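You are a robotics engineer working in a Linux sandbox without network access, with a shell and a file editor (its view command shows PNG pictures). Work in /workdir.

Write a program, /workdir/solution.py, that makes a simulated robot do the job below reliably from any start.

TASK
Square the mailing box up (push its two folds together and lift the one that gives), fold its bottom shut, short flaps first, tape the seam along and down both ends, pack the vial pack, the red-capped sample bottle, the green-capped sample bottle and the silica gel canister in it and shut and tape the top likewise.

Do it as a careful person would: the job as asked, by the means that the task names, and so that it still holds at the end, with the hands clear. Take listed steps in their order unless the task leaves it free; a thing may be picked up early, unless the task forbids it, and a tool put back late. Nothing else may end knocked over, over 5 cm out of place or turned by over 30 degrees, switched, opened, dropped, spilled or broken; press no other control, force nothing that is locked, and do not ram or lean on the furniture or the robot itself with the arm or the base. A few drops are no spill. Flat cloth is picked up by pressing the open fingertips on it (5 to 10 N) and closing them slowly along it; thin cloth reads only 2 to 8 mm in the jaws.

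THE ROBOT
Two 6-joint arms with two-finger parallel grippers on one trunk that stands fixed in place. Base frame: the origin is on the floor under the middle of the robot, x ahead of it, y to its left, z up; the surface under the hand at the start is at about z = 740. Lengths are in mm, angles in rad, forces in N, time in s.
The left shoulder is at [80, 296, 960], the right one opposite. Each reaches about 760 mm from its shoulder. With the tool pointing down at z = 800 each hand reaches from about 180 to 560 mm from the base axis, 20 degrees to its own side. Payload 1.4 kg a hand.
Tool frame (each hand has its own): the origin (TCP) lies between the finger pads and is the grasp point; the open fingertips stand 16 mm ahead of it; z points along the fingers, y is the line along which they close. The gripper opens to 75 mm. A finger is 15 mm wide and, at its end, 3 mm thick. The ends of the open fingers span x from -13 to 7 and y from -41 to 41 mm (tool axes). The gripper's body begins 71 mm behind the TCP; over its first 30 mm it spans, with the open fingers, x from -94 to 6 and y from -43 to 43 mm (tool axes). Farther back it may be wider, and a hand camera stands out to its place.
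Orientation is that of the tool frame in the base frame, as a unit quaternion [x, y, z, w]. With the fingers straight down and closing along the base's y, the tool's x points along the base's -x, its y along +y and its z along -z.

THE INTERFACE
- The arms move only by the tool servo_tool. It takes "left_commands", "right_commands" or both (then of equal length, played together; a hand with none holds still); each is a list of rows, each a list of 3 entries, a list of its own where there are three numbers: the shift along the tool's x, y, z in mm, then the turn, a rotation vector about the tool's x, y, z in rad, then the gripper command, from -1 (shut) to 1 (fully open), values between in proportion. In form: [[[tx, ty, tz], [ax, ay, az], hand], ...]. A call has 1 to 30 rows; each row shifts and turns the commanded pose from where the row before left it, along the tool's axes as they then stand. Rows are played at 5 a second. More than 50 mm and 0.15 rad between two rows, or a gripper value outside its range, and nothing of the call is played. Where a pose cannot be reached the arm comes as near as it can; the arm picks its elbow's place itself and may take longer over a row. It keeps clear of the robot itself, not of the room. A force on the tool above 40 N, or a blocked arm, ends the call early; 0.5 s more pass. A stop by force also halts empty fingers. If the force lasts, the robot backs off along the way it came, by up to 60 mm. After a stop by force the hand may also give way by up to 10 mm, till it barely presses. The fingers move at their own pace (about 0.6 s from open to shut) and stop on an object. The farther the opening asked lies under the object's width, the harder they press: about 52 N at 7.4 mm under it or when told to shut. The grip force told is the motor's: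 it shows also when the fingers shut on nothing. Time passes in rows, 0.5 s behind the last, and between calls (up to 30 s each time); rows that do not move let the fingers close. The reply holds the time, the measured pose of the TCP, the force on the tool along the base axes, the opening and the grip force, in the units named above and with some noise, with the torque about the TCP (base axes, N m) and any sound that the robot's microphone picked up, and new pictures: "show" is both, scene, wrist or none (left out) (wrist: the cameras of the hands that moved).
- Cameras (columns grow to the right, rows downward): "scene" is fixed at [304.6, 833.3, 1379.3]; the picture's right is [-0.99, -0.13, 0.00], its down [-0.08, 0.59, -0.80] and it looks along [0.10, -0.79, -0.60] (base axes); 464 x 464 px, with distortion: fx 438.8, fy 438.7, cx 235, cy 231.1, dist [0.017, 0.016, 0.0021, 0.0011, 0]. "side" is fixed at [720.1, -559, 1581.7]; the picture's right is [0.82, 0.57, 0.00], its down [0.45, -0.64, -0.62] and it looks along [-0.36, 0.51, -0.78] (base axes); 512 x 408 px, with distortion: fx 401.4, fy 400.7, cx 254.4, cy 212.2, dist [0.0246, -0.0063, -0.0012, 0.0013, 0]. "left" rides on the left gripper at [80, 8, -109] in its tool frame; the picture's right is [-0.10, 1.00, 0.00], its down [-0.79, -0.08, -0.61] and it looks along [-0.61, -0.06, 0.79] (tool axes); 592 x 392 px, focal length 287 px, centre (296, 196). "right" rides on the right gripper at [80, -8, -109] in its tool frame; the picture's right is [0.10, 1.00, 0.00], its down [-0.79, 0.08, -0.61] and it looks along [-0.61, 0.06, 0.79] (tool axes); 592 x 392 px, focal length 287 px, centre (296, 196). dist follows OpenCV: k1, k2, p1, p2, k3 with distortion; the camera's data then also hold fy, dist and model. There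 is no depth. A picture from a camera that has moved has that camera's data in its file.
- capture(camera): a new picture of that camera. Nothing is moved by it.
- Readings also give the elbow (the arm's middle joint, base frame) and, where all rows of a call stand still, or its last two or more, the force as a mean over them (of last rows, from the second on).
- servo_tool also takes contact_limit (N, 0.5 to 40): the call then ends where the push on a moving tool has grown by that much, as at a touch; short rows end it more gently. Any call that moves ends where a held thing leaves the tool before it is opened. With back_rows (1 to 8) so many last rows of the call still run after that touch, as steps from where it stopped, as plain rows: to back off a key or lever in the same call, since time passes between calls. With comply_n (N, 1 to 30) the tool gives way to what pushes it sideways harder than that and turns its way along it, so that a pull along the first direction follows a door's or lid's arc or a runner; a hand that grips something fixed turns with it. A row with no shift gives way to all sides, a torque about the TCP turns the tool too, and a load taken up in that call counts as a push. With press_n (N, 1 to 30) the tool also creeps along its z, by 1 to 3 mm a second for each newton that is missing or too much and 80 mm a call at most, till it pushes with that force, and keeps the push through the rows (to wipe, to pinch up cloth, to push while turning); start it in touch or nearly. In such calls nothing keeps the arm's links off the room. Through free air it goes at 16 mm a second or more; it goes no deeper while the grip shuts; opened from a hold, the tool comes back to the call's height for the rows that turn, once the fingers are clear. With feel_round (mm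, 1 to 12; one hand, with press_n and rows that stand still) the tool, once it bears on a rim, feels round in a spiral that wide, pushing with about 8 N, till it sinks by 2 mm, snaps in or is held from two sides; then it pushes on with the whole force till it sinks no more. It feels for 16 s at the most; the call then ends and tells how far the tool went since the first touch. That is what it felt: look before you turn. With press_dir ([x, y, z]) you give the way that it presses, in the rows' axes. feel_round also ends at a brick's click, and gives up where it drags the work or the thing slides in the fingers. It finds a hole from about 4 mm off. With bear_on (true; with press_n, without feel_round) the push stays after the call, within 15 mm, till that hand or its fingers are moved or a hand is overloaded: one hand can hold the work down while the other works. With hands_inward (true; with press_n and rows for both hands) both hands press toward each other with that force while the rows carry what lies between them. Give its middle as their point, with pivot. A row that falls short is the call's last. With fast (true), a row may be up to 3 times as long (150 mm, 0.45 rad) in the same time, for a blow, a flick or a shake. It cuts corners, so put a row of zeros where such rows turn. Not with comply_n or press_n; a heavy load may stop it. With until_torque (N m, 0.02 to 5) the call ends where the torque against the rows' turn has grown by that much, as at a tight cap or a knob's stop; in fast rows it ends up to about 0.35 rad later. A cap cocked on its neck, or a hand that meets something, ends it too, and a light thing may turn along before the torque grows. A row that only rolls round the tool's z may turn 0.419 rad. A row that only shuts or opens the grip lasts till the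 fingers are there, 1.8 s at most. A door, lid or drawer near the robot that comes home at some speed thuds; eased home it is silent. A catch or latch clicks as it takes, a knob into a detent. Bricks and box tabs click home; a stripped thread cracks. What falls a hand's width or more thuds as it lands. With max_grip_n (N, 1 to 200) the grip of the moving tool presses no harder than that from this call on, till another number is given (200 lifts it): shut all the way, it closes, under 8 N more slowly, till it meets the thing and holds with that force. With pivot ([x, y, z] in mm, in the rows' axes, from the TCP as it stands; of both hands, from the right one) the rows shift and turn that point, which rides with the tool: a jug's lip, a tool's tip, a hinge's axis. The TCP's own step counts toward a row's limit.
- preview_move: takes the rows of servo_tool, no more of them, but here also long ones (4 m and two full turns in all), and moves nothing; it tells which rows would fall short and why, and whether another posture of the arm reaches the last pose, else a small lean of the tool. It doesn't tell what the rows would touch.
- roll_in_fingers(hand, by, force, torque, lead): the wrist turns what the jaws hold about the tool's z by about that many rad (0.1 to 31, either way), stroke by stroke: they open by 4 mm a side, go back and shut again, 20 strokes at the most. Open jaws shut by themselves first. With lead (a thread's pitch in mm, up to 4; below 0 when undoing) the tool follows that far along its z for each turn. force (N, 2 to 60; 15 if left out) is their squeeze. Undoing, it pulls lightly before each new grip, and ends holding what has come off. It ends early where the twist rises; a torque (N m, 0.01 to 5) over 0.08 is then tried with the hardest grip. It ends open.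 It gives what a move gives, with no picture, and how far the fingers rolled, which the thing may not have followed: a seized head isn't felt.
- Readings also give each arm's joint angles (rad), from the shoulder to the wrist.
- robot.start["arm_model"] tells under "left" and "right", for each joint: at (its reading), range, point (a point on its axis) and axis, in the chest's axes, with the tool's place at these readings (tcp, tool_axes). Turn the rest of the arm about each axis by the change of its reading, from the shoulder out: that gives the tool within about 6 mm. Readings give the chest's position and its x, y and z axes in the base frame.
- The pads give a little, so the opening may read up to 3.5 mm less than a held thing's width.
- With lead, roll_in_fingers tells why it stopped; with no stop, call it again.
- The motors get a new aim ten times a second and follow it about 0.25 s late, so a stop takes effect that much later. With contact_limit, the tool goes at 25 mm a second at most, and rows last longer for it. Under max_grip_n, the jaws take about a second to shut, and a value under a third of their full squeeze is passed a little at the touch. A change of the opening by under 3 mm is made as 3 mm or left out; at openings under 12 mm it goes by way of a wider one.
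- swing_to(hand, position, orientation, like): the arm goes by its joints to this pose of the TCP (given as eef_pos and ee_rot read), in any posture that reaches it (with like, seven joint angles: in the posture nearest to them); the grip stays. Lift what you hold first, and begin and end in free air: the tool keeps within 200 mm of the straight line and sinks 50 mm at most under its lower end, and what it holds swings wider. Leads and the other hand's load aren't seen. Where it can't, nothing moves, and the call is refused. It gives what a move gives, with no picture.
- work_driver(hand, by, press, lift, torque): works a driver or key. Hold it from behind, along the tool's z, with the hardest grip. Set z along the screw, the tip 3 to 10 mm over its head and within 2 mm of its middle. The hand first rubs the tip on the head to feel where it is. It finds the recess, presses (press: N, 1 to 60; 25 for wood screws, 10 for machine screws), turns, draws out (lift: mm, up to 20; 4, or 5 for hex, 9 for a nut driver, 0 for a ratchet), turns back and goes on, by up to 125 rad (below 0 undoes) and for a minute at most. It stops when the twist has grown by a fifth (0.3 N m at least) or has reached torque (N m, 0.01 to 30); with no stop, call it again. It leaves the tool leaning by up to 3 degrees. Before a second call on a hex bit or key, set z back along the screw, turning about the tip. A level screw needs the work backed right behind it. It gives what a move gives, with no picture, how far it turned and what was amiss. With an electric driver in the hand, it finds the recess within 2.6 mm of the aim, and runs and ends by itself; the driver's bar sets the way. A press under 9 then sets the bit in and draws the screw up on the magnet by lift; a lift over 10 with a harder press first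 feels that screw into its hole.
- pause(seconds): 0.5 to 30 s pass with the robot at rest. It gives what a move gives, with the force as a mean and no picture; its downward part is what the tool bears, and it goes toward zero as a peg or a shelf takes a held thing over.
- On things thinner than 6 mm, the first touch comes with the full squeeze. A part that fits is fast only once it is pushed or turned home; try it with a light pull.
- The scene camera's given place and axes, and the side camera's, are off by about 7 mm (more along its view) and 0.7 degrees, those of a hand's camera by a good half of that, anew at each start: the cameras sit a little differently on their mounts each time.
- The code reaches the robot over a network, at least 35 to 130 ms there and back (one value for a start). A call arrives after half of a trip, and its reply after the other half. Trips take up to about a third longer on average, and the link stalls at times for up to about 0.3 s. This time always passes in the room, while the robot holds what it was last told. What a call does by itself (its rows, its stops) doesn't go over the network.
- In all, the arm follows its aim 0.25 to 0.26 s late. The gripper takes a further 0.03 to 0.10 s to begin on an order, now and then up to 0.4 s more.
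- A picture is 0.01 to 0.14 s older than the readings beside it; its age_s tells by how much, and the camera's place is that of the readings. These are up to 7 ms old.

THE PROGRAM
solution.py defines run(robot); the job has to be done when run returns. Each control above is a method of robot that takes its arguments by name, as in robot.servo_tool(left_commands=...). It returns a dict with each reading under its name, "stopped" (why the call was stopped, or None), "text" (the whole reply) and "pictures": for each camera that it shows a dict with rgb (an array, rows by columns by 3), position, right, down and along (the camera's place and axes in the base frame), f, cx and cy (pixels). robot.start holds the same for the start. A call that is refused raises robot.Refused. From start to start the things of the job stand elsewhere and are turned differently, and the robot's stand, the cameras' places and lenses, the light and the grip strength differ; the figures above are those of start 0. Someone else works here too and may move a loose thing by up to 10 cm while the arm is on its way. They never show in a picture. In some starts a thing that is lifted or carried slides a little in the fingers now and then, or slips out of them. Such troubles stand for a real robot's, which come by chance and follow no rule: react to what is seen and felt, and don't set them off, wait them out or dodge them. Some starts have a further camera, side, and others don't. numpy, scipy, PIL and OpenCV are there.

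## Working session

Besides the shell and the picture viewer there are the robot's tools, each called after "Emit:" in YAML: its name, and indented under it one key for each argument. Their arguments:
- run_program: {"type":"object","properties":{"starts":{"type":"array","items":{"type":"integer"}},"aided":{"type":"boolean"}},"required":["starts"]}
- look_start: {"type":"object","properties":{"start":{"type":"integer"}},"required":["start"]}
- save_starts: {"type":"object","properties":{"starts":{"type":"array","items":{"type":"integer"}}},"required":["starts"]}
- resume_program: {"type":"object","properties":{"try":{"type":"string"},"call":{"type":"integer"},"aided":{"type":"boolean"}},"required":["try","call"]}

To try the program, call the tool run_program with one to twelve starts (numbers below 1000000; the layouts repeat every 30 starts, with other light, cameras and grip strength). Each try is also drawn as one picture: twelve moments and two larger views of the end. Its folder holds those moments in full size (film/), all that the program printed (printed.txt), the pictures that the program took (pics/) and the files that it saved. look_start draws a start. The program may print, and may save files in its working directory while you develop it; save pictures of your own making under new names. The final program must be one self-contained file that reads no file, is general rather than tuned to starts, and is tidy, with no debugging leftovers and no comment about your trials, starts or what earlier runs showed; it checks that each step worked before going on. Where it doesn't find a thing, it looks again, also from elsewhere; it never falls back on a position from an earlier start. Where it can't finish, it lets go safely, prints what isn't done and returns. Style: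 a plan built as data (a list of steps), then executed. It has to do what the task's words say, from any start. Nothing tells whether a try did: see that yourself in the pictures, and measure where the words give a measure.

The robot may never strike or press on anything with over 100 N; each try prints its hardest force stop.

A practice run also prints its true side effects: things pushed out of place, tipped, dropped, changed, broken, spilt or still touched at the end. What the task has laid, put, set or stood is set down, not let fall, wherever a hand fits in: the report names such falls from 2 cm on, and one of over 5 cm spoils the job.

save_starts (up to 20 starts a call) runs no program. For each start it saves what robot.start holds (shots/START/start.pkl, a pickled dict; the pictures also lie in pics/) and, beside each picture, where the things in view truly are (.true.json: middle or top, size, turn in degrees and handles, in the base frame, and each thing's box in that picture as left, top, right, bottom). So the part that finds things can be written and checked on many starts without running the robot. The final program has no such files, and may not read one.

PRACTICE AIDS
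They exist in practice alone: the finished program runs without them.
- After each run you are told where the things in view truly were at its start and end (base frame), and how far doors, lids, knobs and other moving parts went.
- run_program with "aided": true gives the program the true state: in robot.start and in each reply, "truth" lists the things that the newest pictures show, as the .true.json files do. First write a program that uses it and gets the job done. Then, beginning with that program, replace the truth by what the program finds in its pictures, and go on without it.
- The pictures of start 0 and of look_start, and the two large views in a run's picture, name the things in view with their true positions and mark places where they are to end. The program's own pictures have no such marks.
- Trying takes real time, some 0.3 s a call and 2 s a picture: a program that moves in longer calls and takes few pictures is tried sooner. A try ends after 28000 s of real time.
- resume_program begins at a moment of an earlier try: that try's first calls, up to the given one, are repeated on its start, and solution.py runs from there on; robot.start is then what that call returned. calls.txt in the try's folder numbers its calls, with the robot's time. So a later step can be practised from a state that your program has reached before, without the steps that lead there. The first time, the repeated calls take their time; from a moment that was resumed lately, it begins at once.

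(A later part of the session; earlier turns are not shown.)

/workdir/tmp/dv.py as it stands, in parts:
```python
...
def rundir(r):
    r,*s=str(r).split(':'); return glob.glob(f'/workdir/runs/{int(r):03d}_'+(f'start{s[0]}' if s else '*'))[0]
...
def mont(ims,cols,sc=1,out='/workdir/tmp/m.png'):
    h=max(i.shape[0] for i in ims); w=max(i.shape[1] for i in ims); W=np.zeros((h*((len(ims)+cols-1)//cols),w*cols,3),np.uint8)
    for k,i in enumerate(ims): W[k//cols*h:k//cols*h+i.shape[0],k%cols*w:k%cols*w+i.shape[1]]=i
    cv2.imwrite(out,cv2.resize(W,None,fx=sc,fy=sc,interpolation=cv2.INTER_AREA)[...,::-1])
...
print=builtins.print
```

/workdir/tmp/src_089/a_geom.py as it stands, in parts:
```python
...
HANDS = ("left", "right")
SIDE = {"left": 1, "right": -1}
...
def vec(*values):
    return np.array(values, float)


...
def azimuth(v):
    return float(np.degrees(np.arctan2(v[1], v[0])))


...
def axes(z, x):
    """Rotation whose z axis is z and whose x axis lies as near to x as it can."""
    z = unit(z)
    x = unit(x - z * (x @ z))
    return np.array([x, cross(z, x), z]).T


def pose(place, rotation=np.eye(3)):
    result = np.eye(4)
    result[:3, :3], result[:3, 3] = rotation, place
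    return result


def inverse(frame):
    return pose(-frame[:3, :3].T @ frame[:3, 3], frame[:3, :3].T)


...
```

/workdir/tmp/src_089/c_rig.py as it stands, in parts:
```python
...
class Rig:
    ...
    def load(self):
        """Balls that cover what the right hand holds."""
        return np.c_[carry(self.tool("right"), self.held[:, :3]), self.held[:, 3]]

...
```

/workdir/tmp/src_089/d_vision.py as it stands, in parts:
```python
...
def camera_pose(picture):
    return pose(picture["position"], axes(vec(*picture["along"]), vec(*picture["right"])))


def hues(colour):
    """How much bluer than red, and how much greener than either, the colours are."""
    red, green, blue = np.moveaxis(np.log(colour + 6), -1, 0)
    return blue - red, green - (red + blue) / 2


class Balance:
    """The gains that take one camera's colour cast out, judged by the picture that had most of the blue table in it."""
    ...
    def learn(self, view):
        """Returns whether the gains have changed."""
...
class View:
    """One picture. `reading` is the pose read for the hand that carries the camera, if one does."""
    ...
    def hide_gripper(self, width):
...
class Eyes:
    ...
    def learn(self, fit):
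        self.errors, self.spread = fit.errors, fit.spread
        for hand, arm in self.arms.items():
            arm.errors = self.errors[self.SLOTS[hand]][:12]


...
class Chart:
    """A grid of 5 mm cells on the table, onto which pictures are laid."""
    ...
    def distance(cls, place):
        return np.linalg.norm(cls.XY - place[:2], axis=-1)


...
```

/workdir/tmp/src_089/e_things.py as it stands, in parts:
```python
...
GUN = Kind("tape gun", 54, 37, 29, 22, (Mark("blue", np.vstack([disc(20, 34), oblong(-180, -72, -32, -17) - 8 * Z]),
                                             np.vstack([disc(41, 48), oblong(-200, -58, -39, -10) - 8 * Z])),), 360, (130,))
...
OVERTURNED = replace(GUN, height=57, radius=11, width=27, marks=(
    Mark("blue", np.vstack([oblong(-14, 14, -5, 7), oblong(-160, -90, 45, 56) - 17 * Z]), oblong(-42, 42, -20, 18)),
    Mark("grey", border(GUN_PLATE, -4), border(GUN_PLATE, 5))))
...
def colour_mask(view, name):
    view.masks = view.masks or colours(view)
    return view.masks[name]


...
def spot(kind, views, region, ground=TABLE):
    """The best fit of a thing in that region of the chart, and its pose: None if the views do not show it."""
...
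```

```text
truly, at the start (base frame, mm): mailing box middle [460.0, 105.0, 742.0], turned -90.0 degrees; vial pack middle [339.0, 398.0, 759.0], turned 92.0 degrees; mailing box inside top [415.0, 105.0, 828.0], turned -90.0 degrees; red-capped sample bottle middle [452.0, -242.0, 775.0], turned -43.0 degrees; green-capped sample bottle middle [435.0, 372.0, 775.0], turned 134.0 degrees; silica gel canister middle [583.0, 292.0, 761.0], turned -120.0 degrees; mailing box back bottom flap middle [366.0, -65.0, 752.0], turned to 0.0 degrees (shut 90.0, open 0.0); mailing box front bottom flap middle [366.0, 105.0, 742.0], turned to 0.0 degrees (shut 90.0, open 0.0); mailing box left bottom flap middle [370.0, 140.0, 749.0], turned to 0.0 degrees (shut 90.0, open 0.0); mailing box back wall middle [460.0, -65.0, 752.0], turned to 178.0 degrees (shut 90.0, open 0.0); mailing box left wall middle [460.0, 140.0, 749.0], turned to 2.0 degrees (shut 90.0, open 0.0); mailing box back top flap middle [554.0, -65.0, 752.0], turned to 0.0 degrees (shut 90.0, open 0.0); mailing box front top flap middle [554.0, 105.0, 742.0], turned to 0.0 degrees (shut 90.0, open 0.0); mailing box left top flap middle [550.0, 140.0, 749.0], turned to 0.0 degrees (shut 90.0, open 0.0)
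truly, at the end (base frame, mm): mailing box middle [498.0, -93.0, 792.0], turned -58.0 degrees; mailing box back top flap middle [390.0, -167.0, 843.0], turned to 90.0 degrees (shut 90.0, open 0.0); mailing box right top flap middle [466.0, -210.0, 837.0], turned to 93.0 degrees (shut 90.0, open 0.0); mailing box back wall middle [353.0, -190.0, 792.0], turned to 92.2 degrees (shut 90.0, open 0.0); mailing box left top flap middle [385.0, -74.0, 838.0], turned to 91.6 degrees (shut 90.0, open 0.0); mailing box front top flap middle [461.0, -116.0, 843.0], turned to 90.3 degrees (shut 90.0, open 0.0); mailing box right wall middle [490.0, -245.0, 792.0], turned to 87.8 degrees (shut 90.0, open 0.0); mailing box left wall middle [361.0, -38.0, 792.0], turned to 87.8 degrees (shut 90.0, open 0.0); blue tape gun middle [473.0, -356.0, 769.0], turned 3.0 degrees
truly, parts that move: mailing box back bottom flap turns from 90 (shut) to 0 (open) degrees: 0 at the start, -15.8 to 90.3 on the way, 89.9 at the end; mailing box front bottom flap turns from 90 (shut) to 0 (open) degrees: 0 at the start, -1.2 to 90.4 on the way, 89.9 at the end; mailing box left bottom flap turns from 90 (shut) to 0 (open) degrees: 0 at the start, 0 to 154.4 on the way, 89.7 at the end; mailing box back wall turns from 90 (shut) to 0 (open) degrees: 178 at the start, 45 to 178 on the way, 92.2 at the end; mailing box left wall turns from 90 (shut) to 0 (open) degrees: 2 at the start, 2 to 135 on the way, 87.8 at the end; mailing box back top flap turns from 90 (shut) to 0 (open) degrees: 0 at the start, 0 to 90.3 on the way, 90 at the end; mailing box front top flap turns from 90 (shut) to 0 (open) degrees: 0 at the start, -16.2 to 90.3 on the way, 90.3 at the end; mailing box left top flap turns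 from 90 (shut) to 0 (open) degrees: 0 at the start, 0 to 151.1 on the way, 91.6 at the end
The box is packed, shut and taped.

start 157: the program ran to its end; ended at 1249 s after 627 calls; force stops 0; side effects: none; picture: runs/090_start157/film.png
truly, at the start (base frame, mm): mailing box middle [460.0, 5.0, 742.0], turned -90.0 degrees; vial pack middle [518.0, 297.0, 759.0], turned -129.0 degrees; mailing box inside top [415.0, 5.0, 828.0], turned -90.0 degrees; red-capped sample bottle middle [343.0, -321.0, 775.0], turned -113.0 degrees; green-capped sample bottle middle [592.0, 208.0, 775.0], turned 61.0 degrees; silica gel canister middle [486.0, 182.0, 761.0], turned -143.0 degrees; mailing box back bottom flap middle [366.0, -165.0, 752.0], turned to 0.0 degrees (shut 90.0, open 0.0); mailing box front bottom flap middle [366.0, 5.0, 742.0], turned to 0.0 degrees (shut 90.0, open 0.0); mailing box left bottom flap middle [370.0, 40.0, 749.0], turned to 0.0 degrees (shut 90.0, open 0.0); mailing box right bottom flap middle [370.0, -200.0, 745.0], turned to -0.0 degrees (shut 90.0, open 0.0); mailing box back wall middle [460.0, -165.0, 752.0], turned to 178.0 degrees (shut 90.0, open 0.0); mailing box left wall middle [460.0, 40.0, 749.0], turned to 2.0 degrees (shut 90.0, open 0.0); mailing box right wall middle [460.0, -200.0, 745.0], turned to 2.0 degrees (shut 90.0, open 0.0); mailing box back top flap middle [554.0, -165.0, 752.0], turned to 0.0 degrees (shut 90.0, open 0.0); mailing box front top flap middle [554.0, 5.0, 742.0], turned to 0.0 degrees (shut 90.0, open 0.0); mailing box left top flap middle [550.0, 40.0, 749.0], turned to 0.0 degrees (shut 90.0, open 0.0)
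truly, at the end (base frame, mm): mailing box middle [491.0, -93.0, 792.0], turned -60.0 degrees; vial pack middle [460.0, -109.0, 766.0], turned 120.0 degrees; mailing box inside top [416.0, -136.0, 748.0], turned -60.0 degrees; red-capped sample bottle middle [417.0, -119.0, 780.0], turned 12.0 degrees; silica gel canister middle [415.0, -164.0, 766.0], turned 173.0 degrees; mailing box back top flap middle [370.0, -169.0, 873.0], turned to 46.3 degrees (shut 90.0, open 0.0); mailing box right top flap middle [455.0, -208.0, 838.0], turned to 91.1 degrees (shut 90.0, open 0.0); mailing box front top flap middle [464.0, -108.0, 873.0], turned to 45.7 degrees (shut 90.0, open 0.0); mailing box back wall middle [343.0, -185.0, 792.0], turned to 92.2 degrees (shut 90.0, open 0.0); mailing box left top flap middle [379.0, -69.0, 834.0], turned to 96.2 degrees (shut 90.0, open 0.0); mailing box right wall middle [478.0, -244.0, 792.0], turned to 87.8 degrees (shut 90.0, open 0.0); mailing box back bottom flap middle [381.0, -163.0, 742.0], turned to 90.0 degrees (shut 90.0, open 0.0); mailing box left wall middle [356.0, -33.0, 792.0], turned to 87.8 degrees (shut 90.0, open 0.0); mailing box left bottom flap middle [379.0, -70.0, 745.0], turned to 89.7 degrees (shut 90.0, open 0.0); mailing box front bottom flap middle [453.0, -114.0, 742.0], turned to 90.0 degrees (shut 90.0, open 0.0); blue tape gun middle [486.0, -455.0, 769.0], turned 72.0 degrees
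truly, parts that move: mailing box back bottom flap turns from 90 (shut) to 0 (open) degrees: 0 at the start, -15.9 to 90.3 on the way, 90 at the end; mailing box front bottom flap turns from 90 (shut) to 0 (open) degrees: 0 at the start, -3.1 to 90.4 on the way, 90 at the end; mailing box left bottom flap turns from 90 (shut) to 0 (open) degrees: 0 at the start, 0 to 156.9 on the way, 89.7 at the end; mailing box right bottom flap turns from 90 (shut) to 0 (open) degrees: -0 at the start, -0 to 149.7 on the way, 89.7 at the end; mailing box back wall turns from 90 (shut) to 0 (open) degrees: 178 at the start, 45 to 178 on the way, 92.2 at the end; mailing box left wall turns from 90 (shut) to 0 (open) degrees: 2 at the start, 2 to 135 on the way, 87.8 at the end; mailing box right wall turns from 90 (shut) to 0 (open) degrees: 2 at the start, 2 to 135 on the way, 87.8 at the end; mailing box back top flap turns from 90 (shut) to 0 (open) degrees: 0 at the start, -0.1 to 79.5 on the way, 46.3 at the end
top: tape the seam: the gun does not sit in the hand as it should
top: tape the seam: the tape gun is not in sight
top: tape the seam: the tape gun is not in sight
top: tape the seam: the tape gun is not in sight
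top: tape the seam: the tape gun is not in sight
Not done: top: tape the seam; put the tape gun back

start 158: the program ran to its end; ended at 1143 s after 567 calls; force stops 0; side effects: none; picture: runs/090_start158/film.png
truly, at the start (base frame, mm): mailing box middle [510.0, 55.0, 742.0], turned -90.0 degrees; vial pack middle [381.0, 356.0, 759.0], turned 120.0 degrees; mailing box inside top [465.0, 55.0, 828.0], turned -90.0 degrees; red-capped sample bottle middle [465.0, -274.0, 775.0], turned 35.0 degrees; green-capped sample bottle middle [647.0, 266.0, 775.0], turned -54.0 degrees; silica gel canister middle [466.0, 230.0, 761.0], turned -140.0 degrees; mailing box back bottom flap middle [416.0, -115.0, 752.0], turned to 0.0 degrees (shut 90.0, open 0.0); mailing box front bottom flap middle [416.0, 55.0, 742.0], turned to 0.0 degrees (shut 90.0, open 0.0); mailing box left bottom flap middle [420.0, 90.0, 749.0], turned to 0.0 degrees (shut 90.0, open 0.0); mailing box right bottom flap middle [420.0, -150.0, 745.0], turned to -0.0 degrees (shut 90.0, open 0.0); mailing box back wall middle [510.0, -115.0, 752.0], turned to 178.0 degrees (shut 90.0, open 0.0); mailing box left wall middle [510.0, 90.0, 749.0], turned to 2.0 degrees (shut 90.0, open 0.0); mailing box back top flap middle [604.0, -115.0, 752.0], turned to 0.0 degrees (shut 90.0, open 0.0); mailing box front top flap middle [604.0, 55.0, 742.0], turned to 0.0 degrees (shut 90.0, open 0.0); mailing box left top flap middle [600.0, 90.0, 749.0], turned to 0.0 degrees (shut 90.0, open 0.0)
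truly, at the end (base frame, mm): mailing box middle [494.0, -95.0, 792.0], turned -60.0 degrees; mailing box back top flap middle [385.0, -166.0, 843.0], turned to 89.9 degrees (shut 90.0, open 0.0); mailing box right top flap middle [460.0, -210.0, 838.0], turned to 91.6 degrees (shut 90.0, open 0.0); mailing box back wall middle [348.0, -188.0, 792.0], turned to 92.3 degrees (shut 90.0, open 0.0); mailing box left top flap middle [383.0, -72.0, 836.0], turned to 94.4 degrees (shut 90.0, open 0.0); mailing box front top flap middle [457.0, -116.0, 843.0], turned to 90.4 degrees (shut 90.0, open 0.0); mailing box right wall middle [483.0, -246.0, 792.0], turned to 87.7 degrees (shut 90.0, open 0.0); mailing box left wall middle [359.0, -36.0, 792.0], turned to 87.7 degrees (shut 90.0, open 0.0); blue tape gun middle [521.0, -407.0, 769.0], turned 3.0 degrees
truly, parts that move: mailing box back bottom flap turns from 90 (shut) to 0 (open) degrees: 0 at the start, -15.4 to 90.3 on the way, 89.9 at the end; mailing box front bottom flap turns from 90 (shut) to 0 (open) degrees: 0 at the start, -3 to 90.3 on the way, 90 at the end; mailing box left bottom flap turns from 90 (shut) to 0 (open) degrees: 0 at the start, 0 to 158.2 on the way, 89.7 at the end; mailing box right bottom flap turns from 90 (shut) to 0 (open) degrees: -0 at the start, -0 to 148.2 on the way, 89.7 at the end; mailing box back wall turns from 90 (shut) to 0 (open) degrees: 178 at the start, 45 to 178 on the way, 92.3 at the end; mailing box left wall turns from 90 (shut) to 0 (open) degrees: 2 at the start, 2 to 135 on the way, 87.7 at the end; mailing box back top flap turns from 90 (shut) to 0 (open) degrees: 0 at the start, 0 to 90.3 on the way, 89.9 at the end; mailing box front top flap turns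 from 90 (shut) to 0 (open) degrees: 0 at the start, -15.8 to 90.4 on the way, 90.4 at the end
pack the red-capped sample bottle: the fingers do not hold the red-capped sample bottle
The box is packed, shut and taped.

start 159: the program ran to its end; ended at 1139 s after 553 calls; force stops 0; side effects: none; picture: runs/090_start159/film.png
truly, at the start (base frame, mm): mailing box middle [361.0, 100.0, 742.0], turned -74.0 degrees; vial pack middle [440.0, 321.0, 759.0], turned 20.0 degrees; mailing box inside top [318.0, 87.0, 828.0], turned -74.0 degrees; red-capped sample bottle middle [315.0, -251.0, 775.0], turned 160.0 degrees; green-capped sample bottle middle [551.0, 281.0, 775.0], turned 3.0 degrees; silica gel canister middle [327.0, 369.0, 761.0], turned -86.0 degrees; mailing box back bottom flap middle [317.0, -89.0, 752.0], turned to 0.0 degrees (shut 90.0, open 0.0); mailing box front bottom flap middle [271.0, 74.0, 742.0], turned to 0.0 degrees (shut 90.0, open 0.0); mailing box right bottom flap middle [331.0, -122.0, 745.0], turned to -0.0 degrees (shut 90.0, open 0.0); mailing box left bottom flap middle [265.0, 109.0, 749.0], turned to 0.0 degrees (shut 90.0, open 0.0); mailing box back wall middle [407.0, -64.0, 752.0], turned to 178.0 degrees (shut 90.0, open 0.0); mailing box left wall middle [351.0, 133.0, 749.0], turned to 2.0 degrees (shut 90.0, open 0.0); mailing box right wall middle [417.0, -98.0, 745.0], turned to 2.0 degrees (shut 90.0, open 0.0); mailing box left top flap middle [438.0, 158.0, 749.0], turned to 0.0 degrees (shut 90.0, open 0.0); mailing box back top flap middle [498.0, -38.0, 752.0], turned to 0.0 degrees (shut 90.0, open 0.0); mailing box front top flap middle [451.0, 125.0, 742.0], turned to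 0.0 degrees (shut 90.0, open 0.0)
truly, at the end (base frame, mm): mailing box middle [497.0, -98.0, 792.0], turned -59.0 degrees; mailing box back top flap middle [388.0, -171.0, 843.0], turned to 89.8 degrees (shut 90.0, open 0.0); mailing box right top flap middle [463.0, -214.0, 839.0], turned to 90.7 degrees (shut 90.0, open 0.0); mailing box back wall middle [351.0, -193.0, 792.0], turned to 92.2 degrees (shut 90.0, open 0.0); mailing box left top flap middle [385.0, -77.0, 838.0], turned to 91.5 degrees (shut 90.0, open 0.0); mailing box front top flap middle [460.0, -120.0, 843.0], turned to 90.3 degrees (shut 90.0, open 0.0); mailing box right wall middle [486.0, -250.0, 792.0], turned to 87.8 degrees (shut 90.0, open 0.0); mailing box left wall middle [361.0, -41.0, 792.0], turned to 87.8 degrees (shut 90.0, open 0.0); blue tape gun middle [443.0, -447.0, 769.0], turned 1.0 degrees
truly, parts that move: mailing box back bottom flap turns from 90 (shut) to 0 (open) degrees: 0 at the start, -15.8 to 90.4 on the way, 90 at the end; mailing box front bottom flap turns from 90 (shut) to 0 (open) degrees: 0 at the start, -0.1 to 90.3 on the way, 90 at the end; mailing box right bottom flap turns from 90 (shut) to 0 (open) degrees: -0 at the start, -0 to 156.3 on the way, 89.7 at the end; mailing box left bottom flap turns from 90 (shut) to 0 (open) degrees: 0 at the start, 0 to 150.6 on the way, 89.7 at the end; mailing box back wall turns from 90 (shut) to 0 (open) degrees: 178 at the start, 45 to 178 on the way, 92.2 at the end; mailing box left wall turns from 90 (shut) to 0 (open) degrees: 2 at the start, 2 to 135 on the way, 87.8 at the end; mailing box right wall turns from 90 (shut) to 0 (open) degrees: 2 at the start, 2 to 135 on the way, 87.8 at the end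; mailing box left top flap turns from 90 (shut) to 0 (open) degrees: 0 at the start, 0 to 150.7 on the way, 91.5 at the end
The box is packed, shut and taped.

start 160: the program ran to its end; ended at 1131 s after 580 calls; force stops 0; side effects: none; picture: runs/090_start160/film.png
truly, at the start (base frame, mm): mailing box middle [386.0, -4.0, 742.0], turned -99.0 degrees; vial pack middle [318.0, 232.0, 759.0], turned 128.0 degrees; mailing box inside top [342.0, 2.0, 828.0], turned -99.0 degrees; red-capped sample bottle middle [398.0, -347.0, 775.0], turned 50.0 degrees; green-capped sample bottle middle [461.0, 167.0, 775.0], turned -106.0 degrees; silica gel canister middle [531.0, 186.0, 761.0], turned 92.0 degrees; mailing box back bottom flap middle [267.0, -158.0, 752.0], turned to 0.0 degrees (shut 90.0, open 0.0); mailing box right bottom flap middle [265.0, -193.0, 745.0], turned to -0.0 degrees (shut 90.0, open 0.0); mailing box back wall middle [360.0, -172.0, 752.0], turned to 178.0 degrees (shut 90.0, open 0.0); mailing box front bottom flap middle [293.0, 10.0, 742.0], turned to 0.0 degrees (shut 90.0, open 0.0); mailing box right wall middle [354.0, -207.0, 745.0], turned to 2.0 degrees (shut 90.0, open 0.0); mailing box left bottom flap middle [302.0, 44.0, 749.0], turned to 0.0 degrees (shut 90.0, open 0.0); mailing box left wall middle [391.0, 30.0, 749.0], turned to 2.0 degrees (shut 90.0, open 0.0); mailing box back top flap middle [452.0, -187.0, 752.0], turned to 0.0 degrees (shut 90.0, open 0.0); mailing box right top flap middle [443.0, -221.0, 745.0], turned to -0.0 degrees (shut 90.0, open 0.0); mailing box front top flap middle [479.0, -19.0, 742.0], turned to 0.0 degrees (shut 90.0, open 0.0)
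truly, at the end (base frame, mm): mailing box middle [495.0, -99.0, 792.0], turned -60.0 degrees; mailing box back top flap middle [385.0, -170.0, 843.0], turned to 89.9 degrees (shut 90.0, open 0.0); mailing box right top flap middle [459.0, -214.0, 838.0], turned to 91.5 degrees (shut 90.0, open 0.0); mailing box back wall middle [347.0, -191.0, 792.0], turned to 92.2 degrees (shut 90.0, open 0.0); mailing box left top flap middle [383.0, -76.0, 836.0], turned to 93.9 degrees (shut 90.0, open 0.0); mailing box front top flap middle [457.0, -120.0, 843.0], turned to 90.3 degrees (shut 90.0, open 0.0); mailing box right wall middle [482.0, -251.0, 792.0], turned to 87.8 degrees (shut 90.0, open 0.0); mailing box left wall middle [360.0, -40.0, 792.0], turned to 87.8 degrees (shut 90.0, open 0.0); blue tape gun middle [446.0, -487.0, 769.0], turned 1.0 degrees
truly, parts that move: mailing box back bottom flap turns from 90 (shut) to 0 (open) degrees: 0 at the start, -15.3 to 90.3 on the way, 90 at the end; mailing box right bottom flap turns from 90 (shut) to 0 (open) degrees: -0 at the start, -0 to 150.2 on the way, 89.7 at the end; mailing box back wall turns from 90 (shut) to 0 (open) degrees: 178 at the start, 45 to 178 on the way, 92.2 at the end; mailing box front bottom flap turns from 90 (shut) to 0 (open) degrees: 0 at the start, -1.6 to 90.4 on the way, 90 at the end; mailing box right wall turns from 90 (shut) to 0 (open) degrees: 2 at the start, 2 to 135 on the way, 87.8 at the end; mailing box left bottom flap turns from 90 (shut) to 0 (open) degrees: 0 at the start, 0 to 156.3 on the way, 89.7 at the end; mailing box left wall turns from 90 (shut) to 0 (open) degrees: 2 at the start, 2 to 135 on the way, 87.8 at the end; mailing box back top flap turns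 from 90 (shut) to 0 (open) degrees: 0 at the start, 0 to 90.3 on the way, 89.9 at the end
The box is packed, shut and taped.

start 161: the program ran to its end; ended at 1132 s after 581 calls; force stops 0; side effects: none; picture: runs/090_start161/film.png
truly, at the start (base frame, mm): mailing box middle [442.0, 7.0, 742.0], turned -89.0 degrees; vial pack middle [592.0, 193.0, 759.0], turned 38.0 degrees; mailing box inside top [397.0, 7.0, 828.0], turned -89.0 degrees; red-capped sample bottle middle [412.0, -353.0, 775.0], turned -10.0 degrees; green-capped sample bottle middle [636.0, 77.0, 775.0], turned -174.0 degrees; silica gel canister middle [369.0, 200.0, 761.0], turned 58.0 degrees; mailing box back bottom flap middle [350.0, -163.0, 752.0], turned to 0.0 degrees (shut 90.0, open 0.0); mailing box front bottom flap middle [348.0, 6.0, 742.0], turned to 0.0 degrees (shut 90.0, open 0.0); mailing box back wall middle [444.0, -163.0, 752.0], turned to 178.0 degrees (shut 90.0, open 0.0); mailing box left bottom flap middle [352.0, 42.0, 749.0], turned to 0.0 degrees (shut 90.0, open 0.0); mailing box left wall middle [442.0, 42.0, 749.0], turned to 2.0 degrees (shut 90.0, open 0.0); mailing box back top flap middle [538.0, -162.0, 752.0], turned to 0.0 degrees (shut 90.0, open 0.0); mailing box front top flap middle [536.0, 8.0, 742.0], turned to 0.0 degrees (shut 90.0, open 0.0); mailing box left top flap middle [532.0, 43.0, 749.0], turned to 0.0 degrees (shut 90.0, open 0.0)
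truly, at the end (base frame, mm): mailing box middle [490.0, -103.0, 792.0], turned -60.0 degrees; mailing box back top flap middle [380.0, -173.0, 843.0], turned to 90.0 degrees (shut 90.0, open 0.0); mailing box right top flap middle [454.0, -218.0, 838.0], turned to 91.4 degrees (shut 90.0, open 0.0); mailing box back wall middle [343.0, -195.0, 792.0], turned to 92.2 degrees (shut 90.0, open 0.0); mailing box left top flap middle [379.0, -80.0, 837.0], turned to 93.1 degrees (shut 90.0, open 0.0); mailing box front top flap middle [453.0, -124.0, 843.0], turned to 90.3 degrees (shut 90.0, open 0.0); mailing box right wall middle [477.0, -255.0, 792.0], turned to 87.8 degrees (shut 90.0, open 0.0); mailing box left wall middle [356.0, -43.0, 792.0], turned to 87.8 degrees (shut 90.0, open 0.0)
truly, parts that move: mailing box back bottom flap turns from 90 (shut) to 0 (open) degrees: 0 at the start, -15.6 to 90.3 on the way, 90 at the end; mailing box front bottom flap turns from 90 (shut) to 0 (open) degrees: 0 at the start, -1.9 to 90.3 on the way, 90 at the end; mailing box back wall turns from 90 (shut) to 0 (open) degrees: 178 at the start, 45 to 178 on the way, 92.2 at the end; mailing box left bottom flap turns from 90 (shut) to 0 (open) degrees: 0 at the start, 0 to 160.6 on the way, 89.7 at the end; mailing box left wall turns from 90 (shut) to 0 (open) degrees: 2 at the start, 2 to 135 on the way, 87.8 at the end; mailing box back top flap turns from 90 (shut) to 0 (open) degrees: 0 at the start, 0 to 90.3 on the way, 90 at the end; mailing box front top flap turns from 90 (shut) to 0 (open) degrees: 0 at the start, -16.1 to 90.4 on the way, 90.3 at the end; mailing box left top flap turns from 90 (shut) to 0 (open) degrees: 0 at the start, 0 to 153.2 on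 the way, 93.1 at the end
The box is packed, shut and taped.
```

```bash
cd /workdir && ls runs/090_start157 && ls runs/090_start157/pics | tail -60 | grep png | tr '\n' ' ' && tail -n 90 runs/090_start157/calls.txt | cut -c1-150 | head -40; cat tmp/dv.py | head -60
```

```text
calls.txt
film
film.png
pics
printed.txt
solution.py
612_right.png 614_right.png 616_right.png 618_right.png 620_right.png 622_right.png 624_right.png 626_right.png 628_right.png 630_right.png 632_left.png 634_left.png 636_left.png 638_left.png 645_left.png 646_scene.png 648_right.png 650_right.png 652_right.png 654_right.png 656_right.png 658_right.png 660_right.png 662_right.png 664_right.png 666_right.png 668_left.png 670_left.png 672_left.png 674_left.png 538 1096.7 s servo_tool
539 1096.8 s capture
540 1100.0 s servo_tool
541 1100.1 s capture
542 1103.9 s servo_tool
543 1104.0 s capture
544 1106.0 s servo_tool
545 1106.1 s capture
546 1108.8 s servo_tool
547 1108.9 s capture
548 1114.7 s servo_tool
549 1114.8 s capture
550 1116.6 s pause
551 1117.8 s servo_tool
552 1119.8 s servo_tool
553 1120.9 s servo_tool
554 1122.8 s servo_tool
555 1125.9 s servo_tool
556 1126.1 s capture
557 1130.1 s capture
558 1133.6 s servo_tool
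559 1133.6 s capture
560 1135.5 s servo_tool
561 1135.6 s capture
562 1137.6 s servo_tool
563 1137.7 s capture
564 1141.9 s servo_tool
565 1141.9 s capture
566 1147.2 s servo_tool
567 1147.3 s capture
568 1149.5 s servo_tool
569 1149.6 s capture
570 1151.6 s servo_tool
571 1151.7 s capture
572 1157.2 s servo_tool
573 1157.3 s capture
574 1159.4 s servo_tool
575 1159.5 s capture
576 1162.7 s servo_tool
577 1162.8 s capture
import pickle,json,glob,sys,time,os
for f in sorted(glob.glob('/workdir/src/?_*.py'))+['/workdir/src/dev.py']: exec(compile(open(f).read(),f,'exec'))
arms={h:Arm(h) for h in HANDS}
def rd(st,h): return pose(st[h+'_eef_pos'],Rotation.from_quat(st[h+'_ee_rot']).as_matrix())
def mkview(st,n,pic):
    balls=np.vstack([arms[h].balls(rd(st,h),st[h+'_width']) for h in HANDS if h!=n])
    v=View(n,pic,rd(st,n) if n in HANDS else None,balls,np.ones(3,np.float32))
    if n in HANDS: v.hide_gripper(st[n+'_width'])
    return v
def shot(s):
    st=pickle.load(open(f'/workdir/shots/{s}/start.pkl','rb')); T={}
    for f in glob.glob(f'/workdir/shots/{s}/pics/*.true.json'):
        for t in json.load(open(f))['things']: T[t['name'].replace('mailing box ','')]=t
    return st,T,[mkview(st,n,p) for n,p in st['pictures'].items()]
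def rundir(r):
    r,*s=str(r).split(':'); return glob.glob(f'/workdir/runs/{int(r):03d}_'+(f'start{s[0]}' if s else '*'))[0]
class Run:
    def __init__(s,r):
        s.d=rundir(r); s.__dict__.update(pickle.load(open(s.d+'/log.pkl','rb'))); s.V={v[0]:v for v in s.views}
        fs=sorted(f for f in glob.glob(s.d+'/pics/*.png') if '/000_' not in f); fs=fs[len(fs)-len(s.views):]; s.files=dict(zip(s.V,fs))
    def view(s,no,cal=True):
        _,name,reading,w,balls,err=s.V[no]; f=s.files[no]; assert name in f,(f,name); c=json.load(open(f[:-4]+'.json')); c['rgb']=cv2.imread(f)[...,::-1].copy()
        B=s.__dict__.setdefault('bal',{}).setdefault(name,Balance())
        if cal: E=Eyes({h:Arm(h) for h in HANDS}); E.errors=err
        for _ in range(2):
            v=View(name,c,reading,balls,B.gains); v.no=no
            if name in HANDS: v.hide_gripper(w)
            if cal: v.frame=E.camera(v)
            if _ or getattr(s,'nobal',0) or not B.learn(v): break
        return v
    def prime(s):
        for n in sorted(s.V)[:16]: s.view(n)
        return s
    def truth(s,upto=10**9):
        T={}
        for e in s.log[:upto-s.base+1]:
            for t in e[1].get('truth') or []: T[t['name'].replace('mailing box ','')]=t
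        return T
    def job(s,k=-1):
        j=_unpack(s.snap[k][2],None); j.rig.eyes.arms=j.rig.arms; return j
def draw(v,box,k=2):
    im=cv2.resize(v.rgb,None,fx=k,fy=k,interpolation=cv2.INTER_CUBIC)
    c=box.corners() if isinstance(box,Box) else box; m,n,e=v.rim(c)
    if len(m):
        px=v.project(m@c.reshape(-1,3)); o=v.find_edges(px,n,3)
        for p,x in zip(px,o): cv2.circle(im,tuple(((p+.5)*k-.5).round().astype(int)),max(1,k//2+1),(0,255,0) if abs(x)<1 else (255,255,0) if abs(x)<3 else (255,0,0),-1)
    return im
def mont(ims,cols,sc=1,out='/workdir/tmp/m.png'):
    h=max(i.shape[0] for i in ims); w=max(i.shape[1] for i in ims); W=np.zeros((h*((len(ims)+cols-1)//cols),w*cols,3),np.uint8)
    for k,i in enumerate(ims): W[k//cols*h:k//cols*h+i.shape[0],k%cols*w:k%cols*w+i.shape[1]]=i
    cv2.imwrite(out,cv2.resize(W,None,fx=sc,fy=sc,interpolation=cv2.INTER_AREA)[...,::-1])
def trueflat(T):
    m=T.get('mailing box')
    if m: return flat_box(vec(*m['centre'])+85*heading(m['yaw']),m['yaw'])
    k=T.get('back wall') or T['left wall']; a=azimuth(vec(*k['axis']))+90; return flat_box(vec(*k['centre'])+(-85 if 'back wall' in T else 120)*heading(a),a)
def clearance(a,b): return (np.linalg.norm(a[:,None,:3]-b[None,:,:3],axis=2)-a[:,None,3]-b[None,:,3]).min()
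def ortho(v,c,yaw,z,W=120,H=120,s=2):
    a,b=np.meshgrid(np.arange(W*s)/s-W/2,H/2-np.arange(H*s)/s); P=level(c,z)+a[...,None]*heading(yaw)+b[...,None]*heading(yaw+90)
    return v.sample(v.rgb,v.project(P)).copy()
def gridon(im,s=2,step=20):
```

View /workdir/runs/090_start157/film.png

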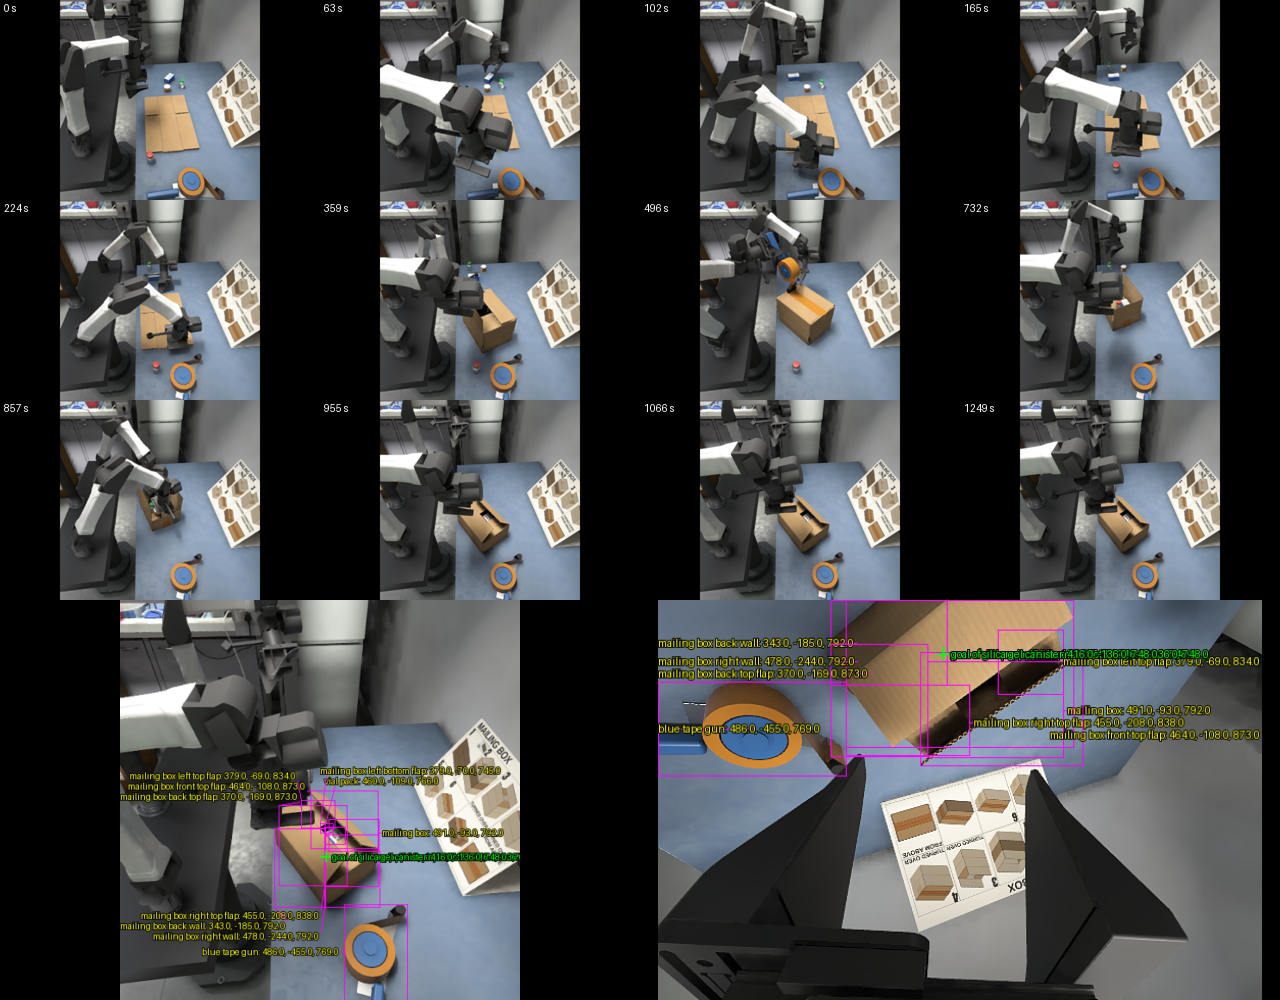

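```bash
cd /workdir && ls runs/090_start157/pics | grep png | tail -n 82 | tr '\n' ' '; sed -n 485,525p runs/090_start157/calls.txt | tr '\n' ';'; cat runs/090_start157/pics/612_right.json
```

```text
407_left.png 428_left.png 431_left.png 434_left.png 436_left.png 457_left.png 459_left.png 478_left.png 479_right.png 485_scene.png 486_right.png 493_left.png 494_scene.png 502_scene.png 503_right.png 510_left.png 511_scene.png 515_right.png 520_right.png 535_left.png 538_right.png 540_right.png 542_right.png 544_right.png 546_right.png 548_right.png 550_right.png 552_right.png 554_right.png 556_right.png 558_left.png 560_left.png 562_left.png 564_left.png 572_left.png 573_scene.png 575_right.png 577_right.png 579_right.png 581_right.png 583_right.png 585_right.png 587_right.png 589_right.png 591_right.png 593_right.png 595_left.png 597_left.png 599_left.png 601_left.png 609_left.png 610_scene.png 612_right.png 614_right.png 616_right.png 618_right.png 620_right.png 622_right.png 624_right.png 626_right.png 628_right.png 630_right.png 632_left.png 634_left.png 636_left.png 638_left.png 645_left.png 646_scene.png 648_right.png 650_right.png 652_right.png 654_right.png 656_right.png 658_right.png 660_right.png 662_right.png 664_right.png 666_right.png 668_left.png 670_left.png 672_left.png 674_left.png 485 1003.9 s capture;486 1007.3 s servo_tool;487 1007.4 s capture;488 1009.2 s servo_tool;489 1009.3 s capture;490 1011.2 s servo_tool;491 1011.3 s capture;492 1015.4 s servo_tool;493 1015.5 s capture;494 1020.9 s servo_tool;495 1020.9 s capture;496 1023.2 s servo_tool;497 1023.3 s capture;498 1025.2 s servo_tool;499 1025.2 s capture;500 1029.8 s servo_tool;501 1029.9 s capture;502 1031.9 s servo_tool;503 1032.0 s capture;504 1035.4 s servo_tool;505 1035.4 s capture;506 1039.5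 s servo_tool;507 1039.5 s capture;508 1041.6 s servo_tool;509 1041.7 s capture;510 1044.5 s servo_tool;511 1044.5 s capture;512 1050.1 s servo_tool;513 1050.2 s capture;514 1052.0 s pause;515 1053.2 s servo_tool;516 1055.2 s servo_tool;517 1056.4 s servo_tool;518 1058.3 s servo_tool;519 1061.4 s servo_tool;520 1061.7 s capture;521 1065.9 s capture;522 1069.5 s servo_tool;523 1069.6 s capture;524 1071.6 s servo_tool;525 1071.7 s capture;{"position": [292.2, -570.0, 1094.4], "right": [0.7439, 0.3916, 0.5416], "down": [0.0136, -0.8191, 0.5735], "along": [0.6683, -0.4192, -0.6146], "f": 286.9, "cx": 296.0, "cy": 196.0, "age_s": 0.121}
```

```bash
cd /workdir && cat > tmp/pm.py <<'E'
import sys,cv2,numpy as np,glob
d=glob.glob('/workdir/runs/%03d_start%s'%(int(sys.argv[1].split(':')[0]),sys.argv[1].split(':')[1]))[0]
cols=int(sys.argv[2]); ims=[]
for n in sys.argv[3:]:
    f=glob.glob(f'{d}/pics/{int(n):03d}_*.png')[0]; i=cv2.imread(f); 
    if i.shape[0]>392: i=cv2.resize(i,None,fx=392/i.shape[0],fy=392/i.shape[0])
    cv2.putText(i,f.split('/')[-1][:-4],(5,18),0,.6,(0,255,255),2); ims.append(i)
W=np.zeros((392*((len(ims)+cols-1)//cols),592*cols,3),np.uint8)
for k,i in enumerate(ims): W[k//cols*392:k//cols*392+i.shape[0],k%cols*592:k%cols*592+i.shape[1]]=i
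s=min(1,1500/W.shape[1]); cv2.imwrite('/workdir/tmp/m.png',cv2.resize(W,None,fx=s,fy=s,interpolation=cv2.INTER_AREA))
E
python3 tmp/pm.py 90:157 3 515 520 538 540 542 544 575 577 579; grep -c . runs/090_start157/calls.txt; grep -n capture runs/090_start157/calls.txt | wc -l; ls runs/090_start157/pics/*.png | wc -l
```

```text
627
141
145
```

View /workdir/tmp/m.png

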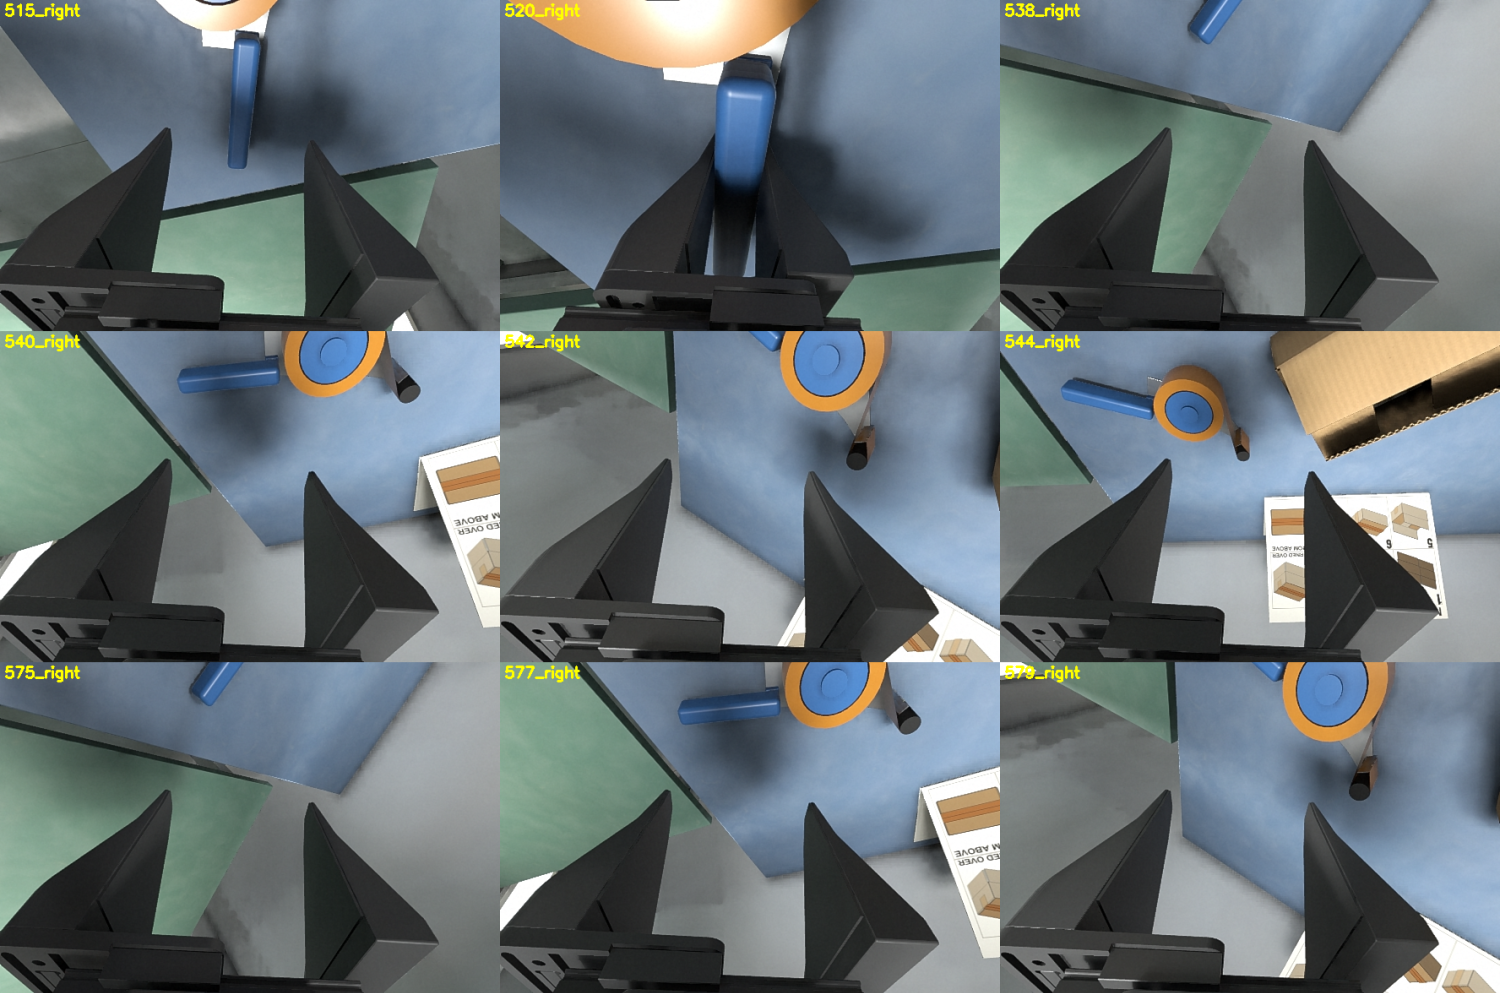

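```bash
cd /workdir && cat > tmp/t11.py <<'E'
exec(open('/workdir/tmp/dv.py').read())
d=rundir(sys.argv[1]); st=json.load(open(d+'/pics/000_right.json'))
def mount(h): return pose(vec(80,8*SIDE[h],-109),axes(vec(-.61,-.06*SIDE[h],.79),vec(-.1*SIDE[h],1,0)))
def pv(f,g):
    c=json.load(open(f[:-4]+'.json')); c['rgb']=cv2.imread(f)[...,::-1].copy(); n=f[:-4].split('_')[-1]
    r=camera_pose(c)@inverse(mount(n)) if n in HANDS else None
    v=View(n,c,r,np.zeros((0,4)),g)
    if n in HANDS: v.hide_gripper(75)
    return v
if __name__=='__main__':
  B=Balance()
  for f in sorted(glob.glob(d+'/pics/*_right.png'))[1:]:
    v=pv(f,B.gains); ch=B.learn(v); b=Balance(); b.cells=50; b.learn(v)
    print(f[-13:-4],'*' if ch else ' ',b.cells,np.round(np.log(b.gains[0]/b.gains[2]),2),np.round(np.log(B.gains[0]/B.gains[2]),2),end=' | ')
E
python3 tmp/t11.py 90:157
```

```text
005_right * 3749 0.1 0.1 | 010_right   1878 0.12 0.1 | 014_right   895 0.1 0.1 | 020_right   128 0.07 0.1 | 025_right   839 0.08 0.1 | 030_right   1822 0.09 0.1 | 034_right   1414 0.07 0.1 | 058_right   1259 0.09 0.1 | 060_right   984 0.09 0.1 | 119_right * 3854 0.09 0.09 | 127_right * 4284 0.1 0.1 | 131_right   1071 0.06 0.1 | 146_right   727 0.05 0.1 | 168_right   2858 0.07 0.1 | 201_right   2006 0.07 0.1 | 209_right   1887 0.1 0.1 | 224_right   2005 0.09 0.1 | 235_right   333 0.03 0.1 | 241_right   226 0.06 0.1 | 252_right   50 0.0 0.1 | 298_right   50 0.0 0.1 | 310_right   2478 0.08 0.1 | 320_right   2776 0.07 0.1 | 343_right   2449 0.07 0.1 | 375_right   2554 0.07 0.1 | 377_right   2183 0.07 0.1 | 399_right   288 0.09 0.1 | 479_right   3273 0.08 0.1 | 486_right   3336 0.1 0.1 | 503_right   4030 0.1 0.1 | 515_right   262 0.03 0.1 | 520_right   130 0.06 0.1 | 538_right   50 0.0 0.1 | 540_right   569 0.07 0.1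 | 542_right   1209 0.06 0.1 | 544_right   2098 0.08 0.1 | 546_right   151 0.08 0.1 | 548_right   1232 0.07 0.1 | 550_right   1372 0.07 0.1 | 552_right   3515 0.1 0.1 | 554_right   4229 0.11 0.1 | 556_right   391 0.09 0.1 | 575_right   50 0.0 0.1 | 577_right   562 0.07 0.1 | 579_right   1188 0.06 0.1 | 581_right   2123 0.08 0.1 | 583_right   138 0.08 0.1 | 585_right   1212 0.07 0.1 | 587_right   1386 0.07 0.1 | 589_right   3500 0.1 0.1 | 591_right   4256 0.11 0.1 | 593_right   400 0.09 0.1 | 612_right   50 0.0 0.1 | 614_right   560 0.07 0.1 | 616_right   1175 0.06 0.1 | 618_right   2131 0.08 0.1 | 620_right   151 0.08 0.1 | 622_right   1214 0.07 0.1 | 624_right   1388 0.07 0.1 | 626_right   3549 0.1 0.1 | 628_right   4241 0.1 0.1 | 630_right   396 0.09 0.1 | 648_right   50 0.0 0.1 | 650_right   558 0.07 0.1 | 652_right   1187 0.06 0.1 | 654_right   2069 0.08 0.1 | 656_right   130 0.08 0.1 | 658_right   955 0.07 0.1 | 660_right   1158 0.08 0.1 | 662_right   3520 0.1 0.1 | 664_right   4265 0.11 0.1 | 666_right   374 0.09 0.1 | 
```

```bash
cd /workdir && cat > tmp/t12.py <<'E'
import sys; sys.argv=['x','90:157']; __name__='x'
exec(open('/workdir/tmp/t11.py').read())
B=Balance(); B.learn(pv(d+'/pics/127_right.png',B.gains)); print(B.gains)
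ims=[]
for n in (540,542,544,515):
    v=pv(d+f'/pics/{n}_right.png',B.gains); cool,_=hues(v.colour)
    reg=Chart.distance(vec(480,-450,0))<240
    for k in (GUN,OVERTURNED):
        f,p=spot(k,[v],reg); print(n,round(f,2),None if p is None else (p[:3,3],azimuth(p[:3,0])))
    ims+=[v.rgb,np.dstack([colour_mask(v,'blue'),colour_mask(v,'table'),colour_mask(v,'grey')]).astype(np.uint8)*255,np.dstack([np.clip((cool-.21)*400+64,0,255)]*3).astype(np.uint8)]
mont(ims,3,.8)
E
python3 tmp/t12.py
```

```text
[1.1 1.  1. ]
540 0.5 None
540 0.5 None
542 0.5 None
542 0.5 None
544 0.76 (array([ 462.5, -417.5,  740. ]), 68.75)
544 0.5 None
515 0.5 None
515 0.5 None
```

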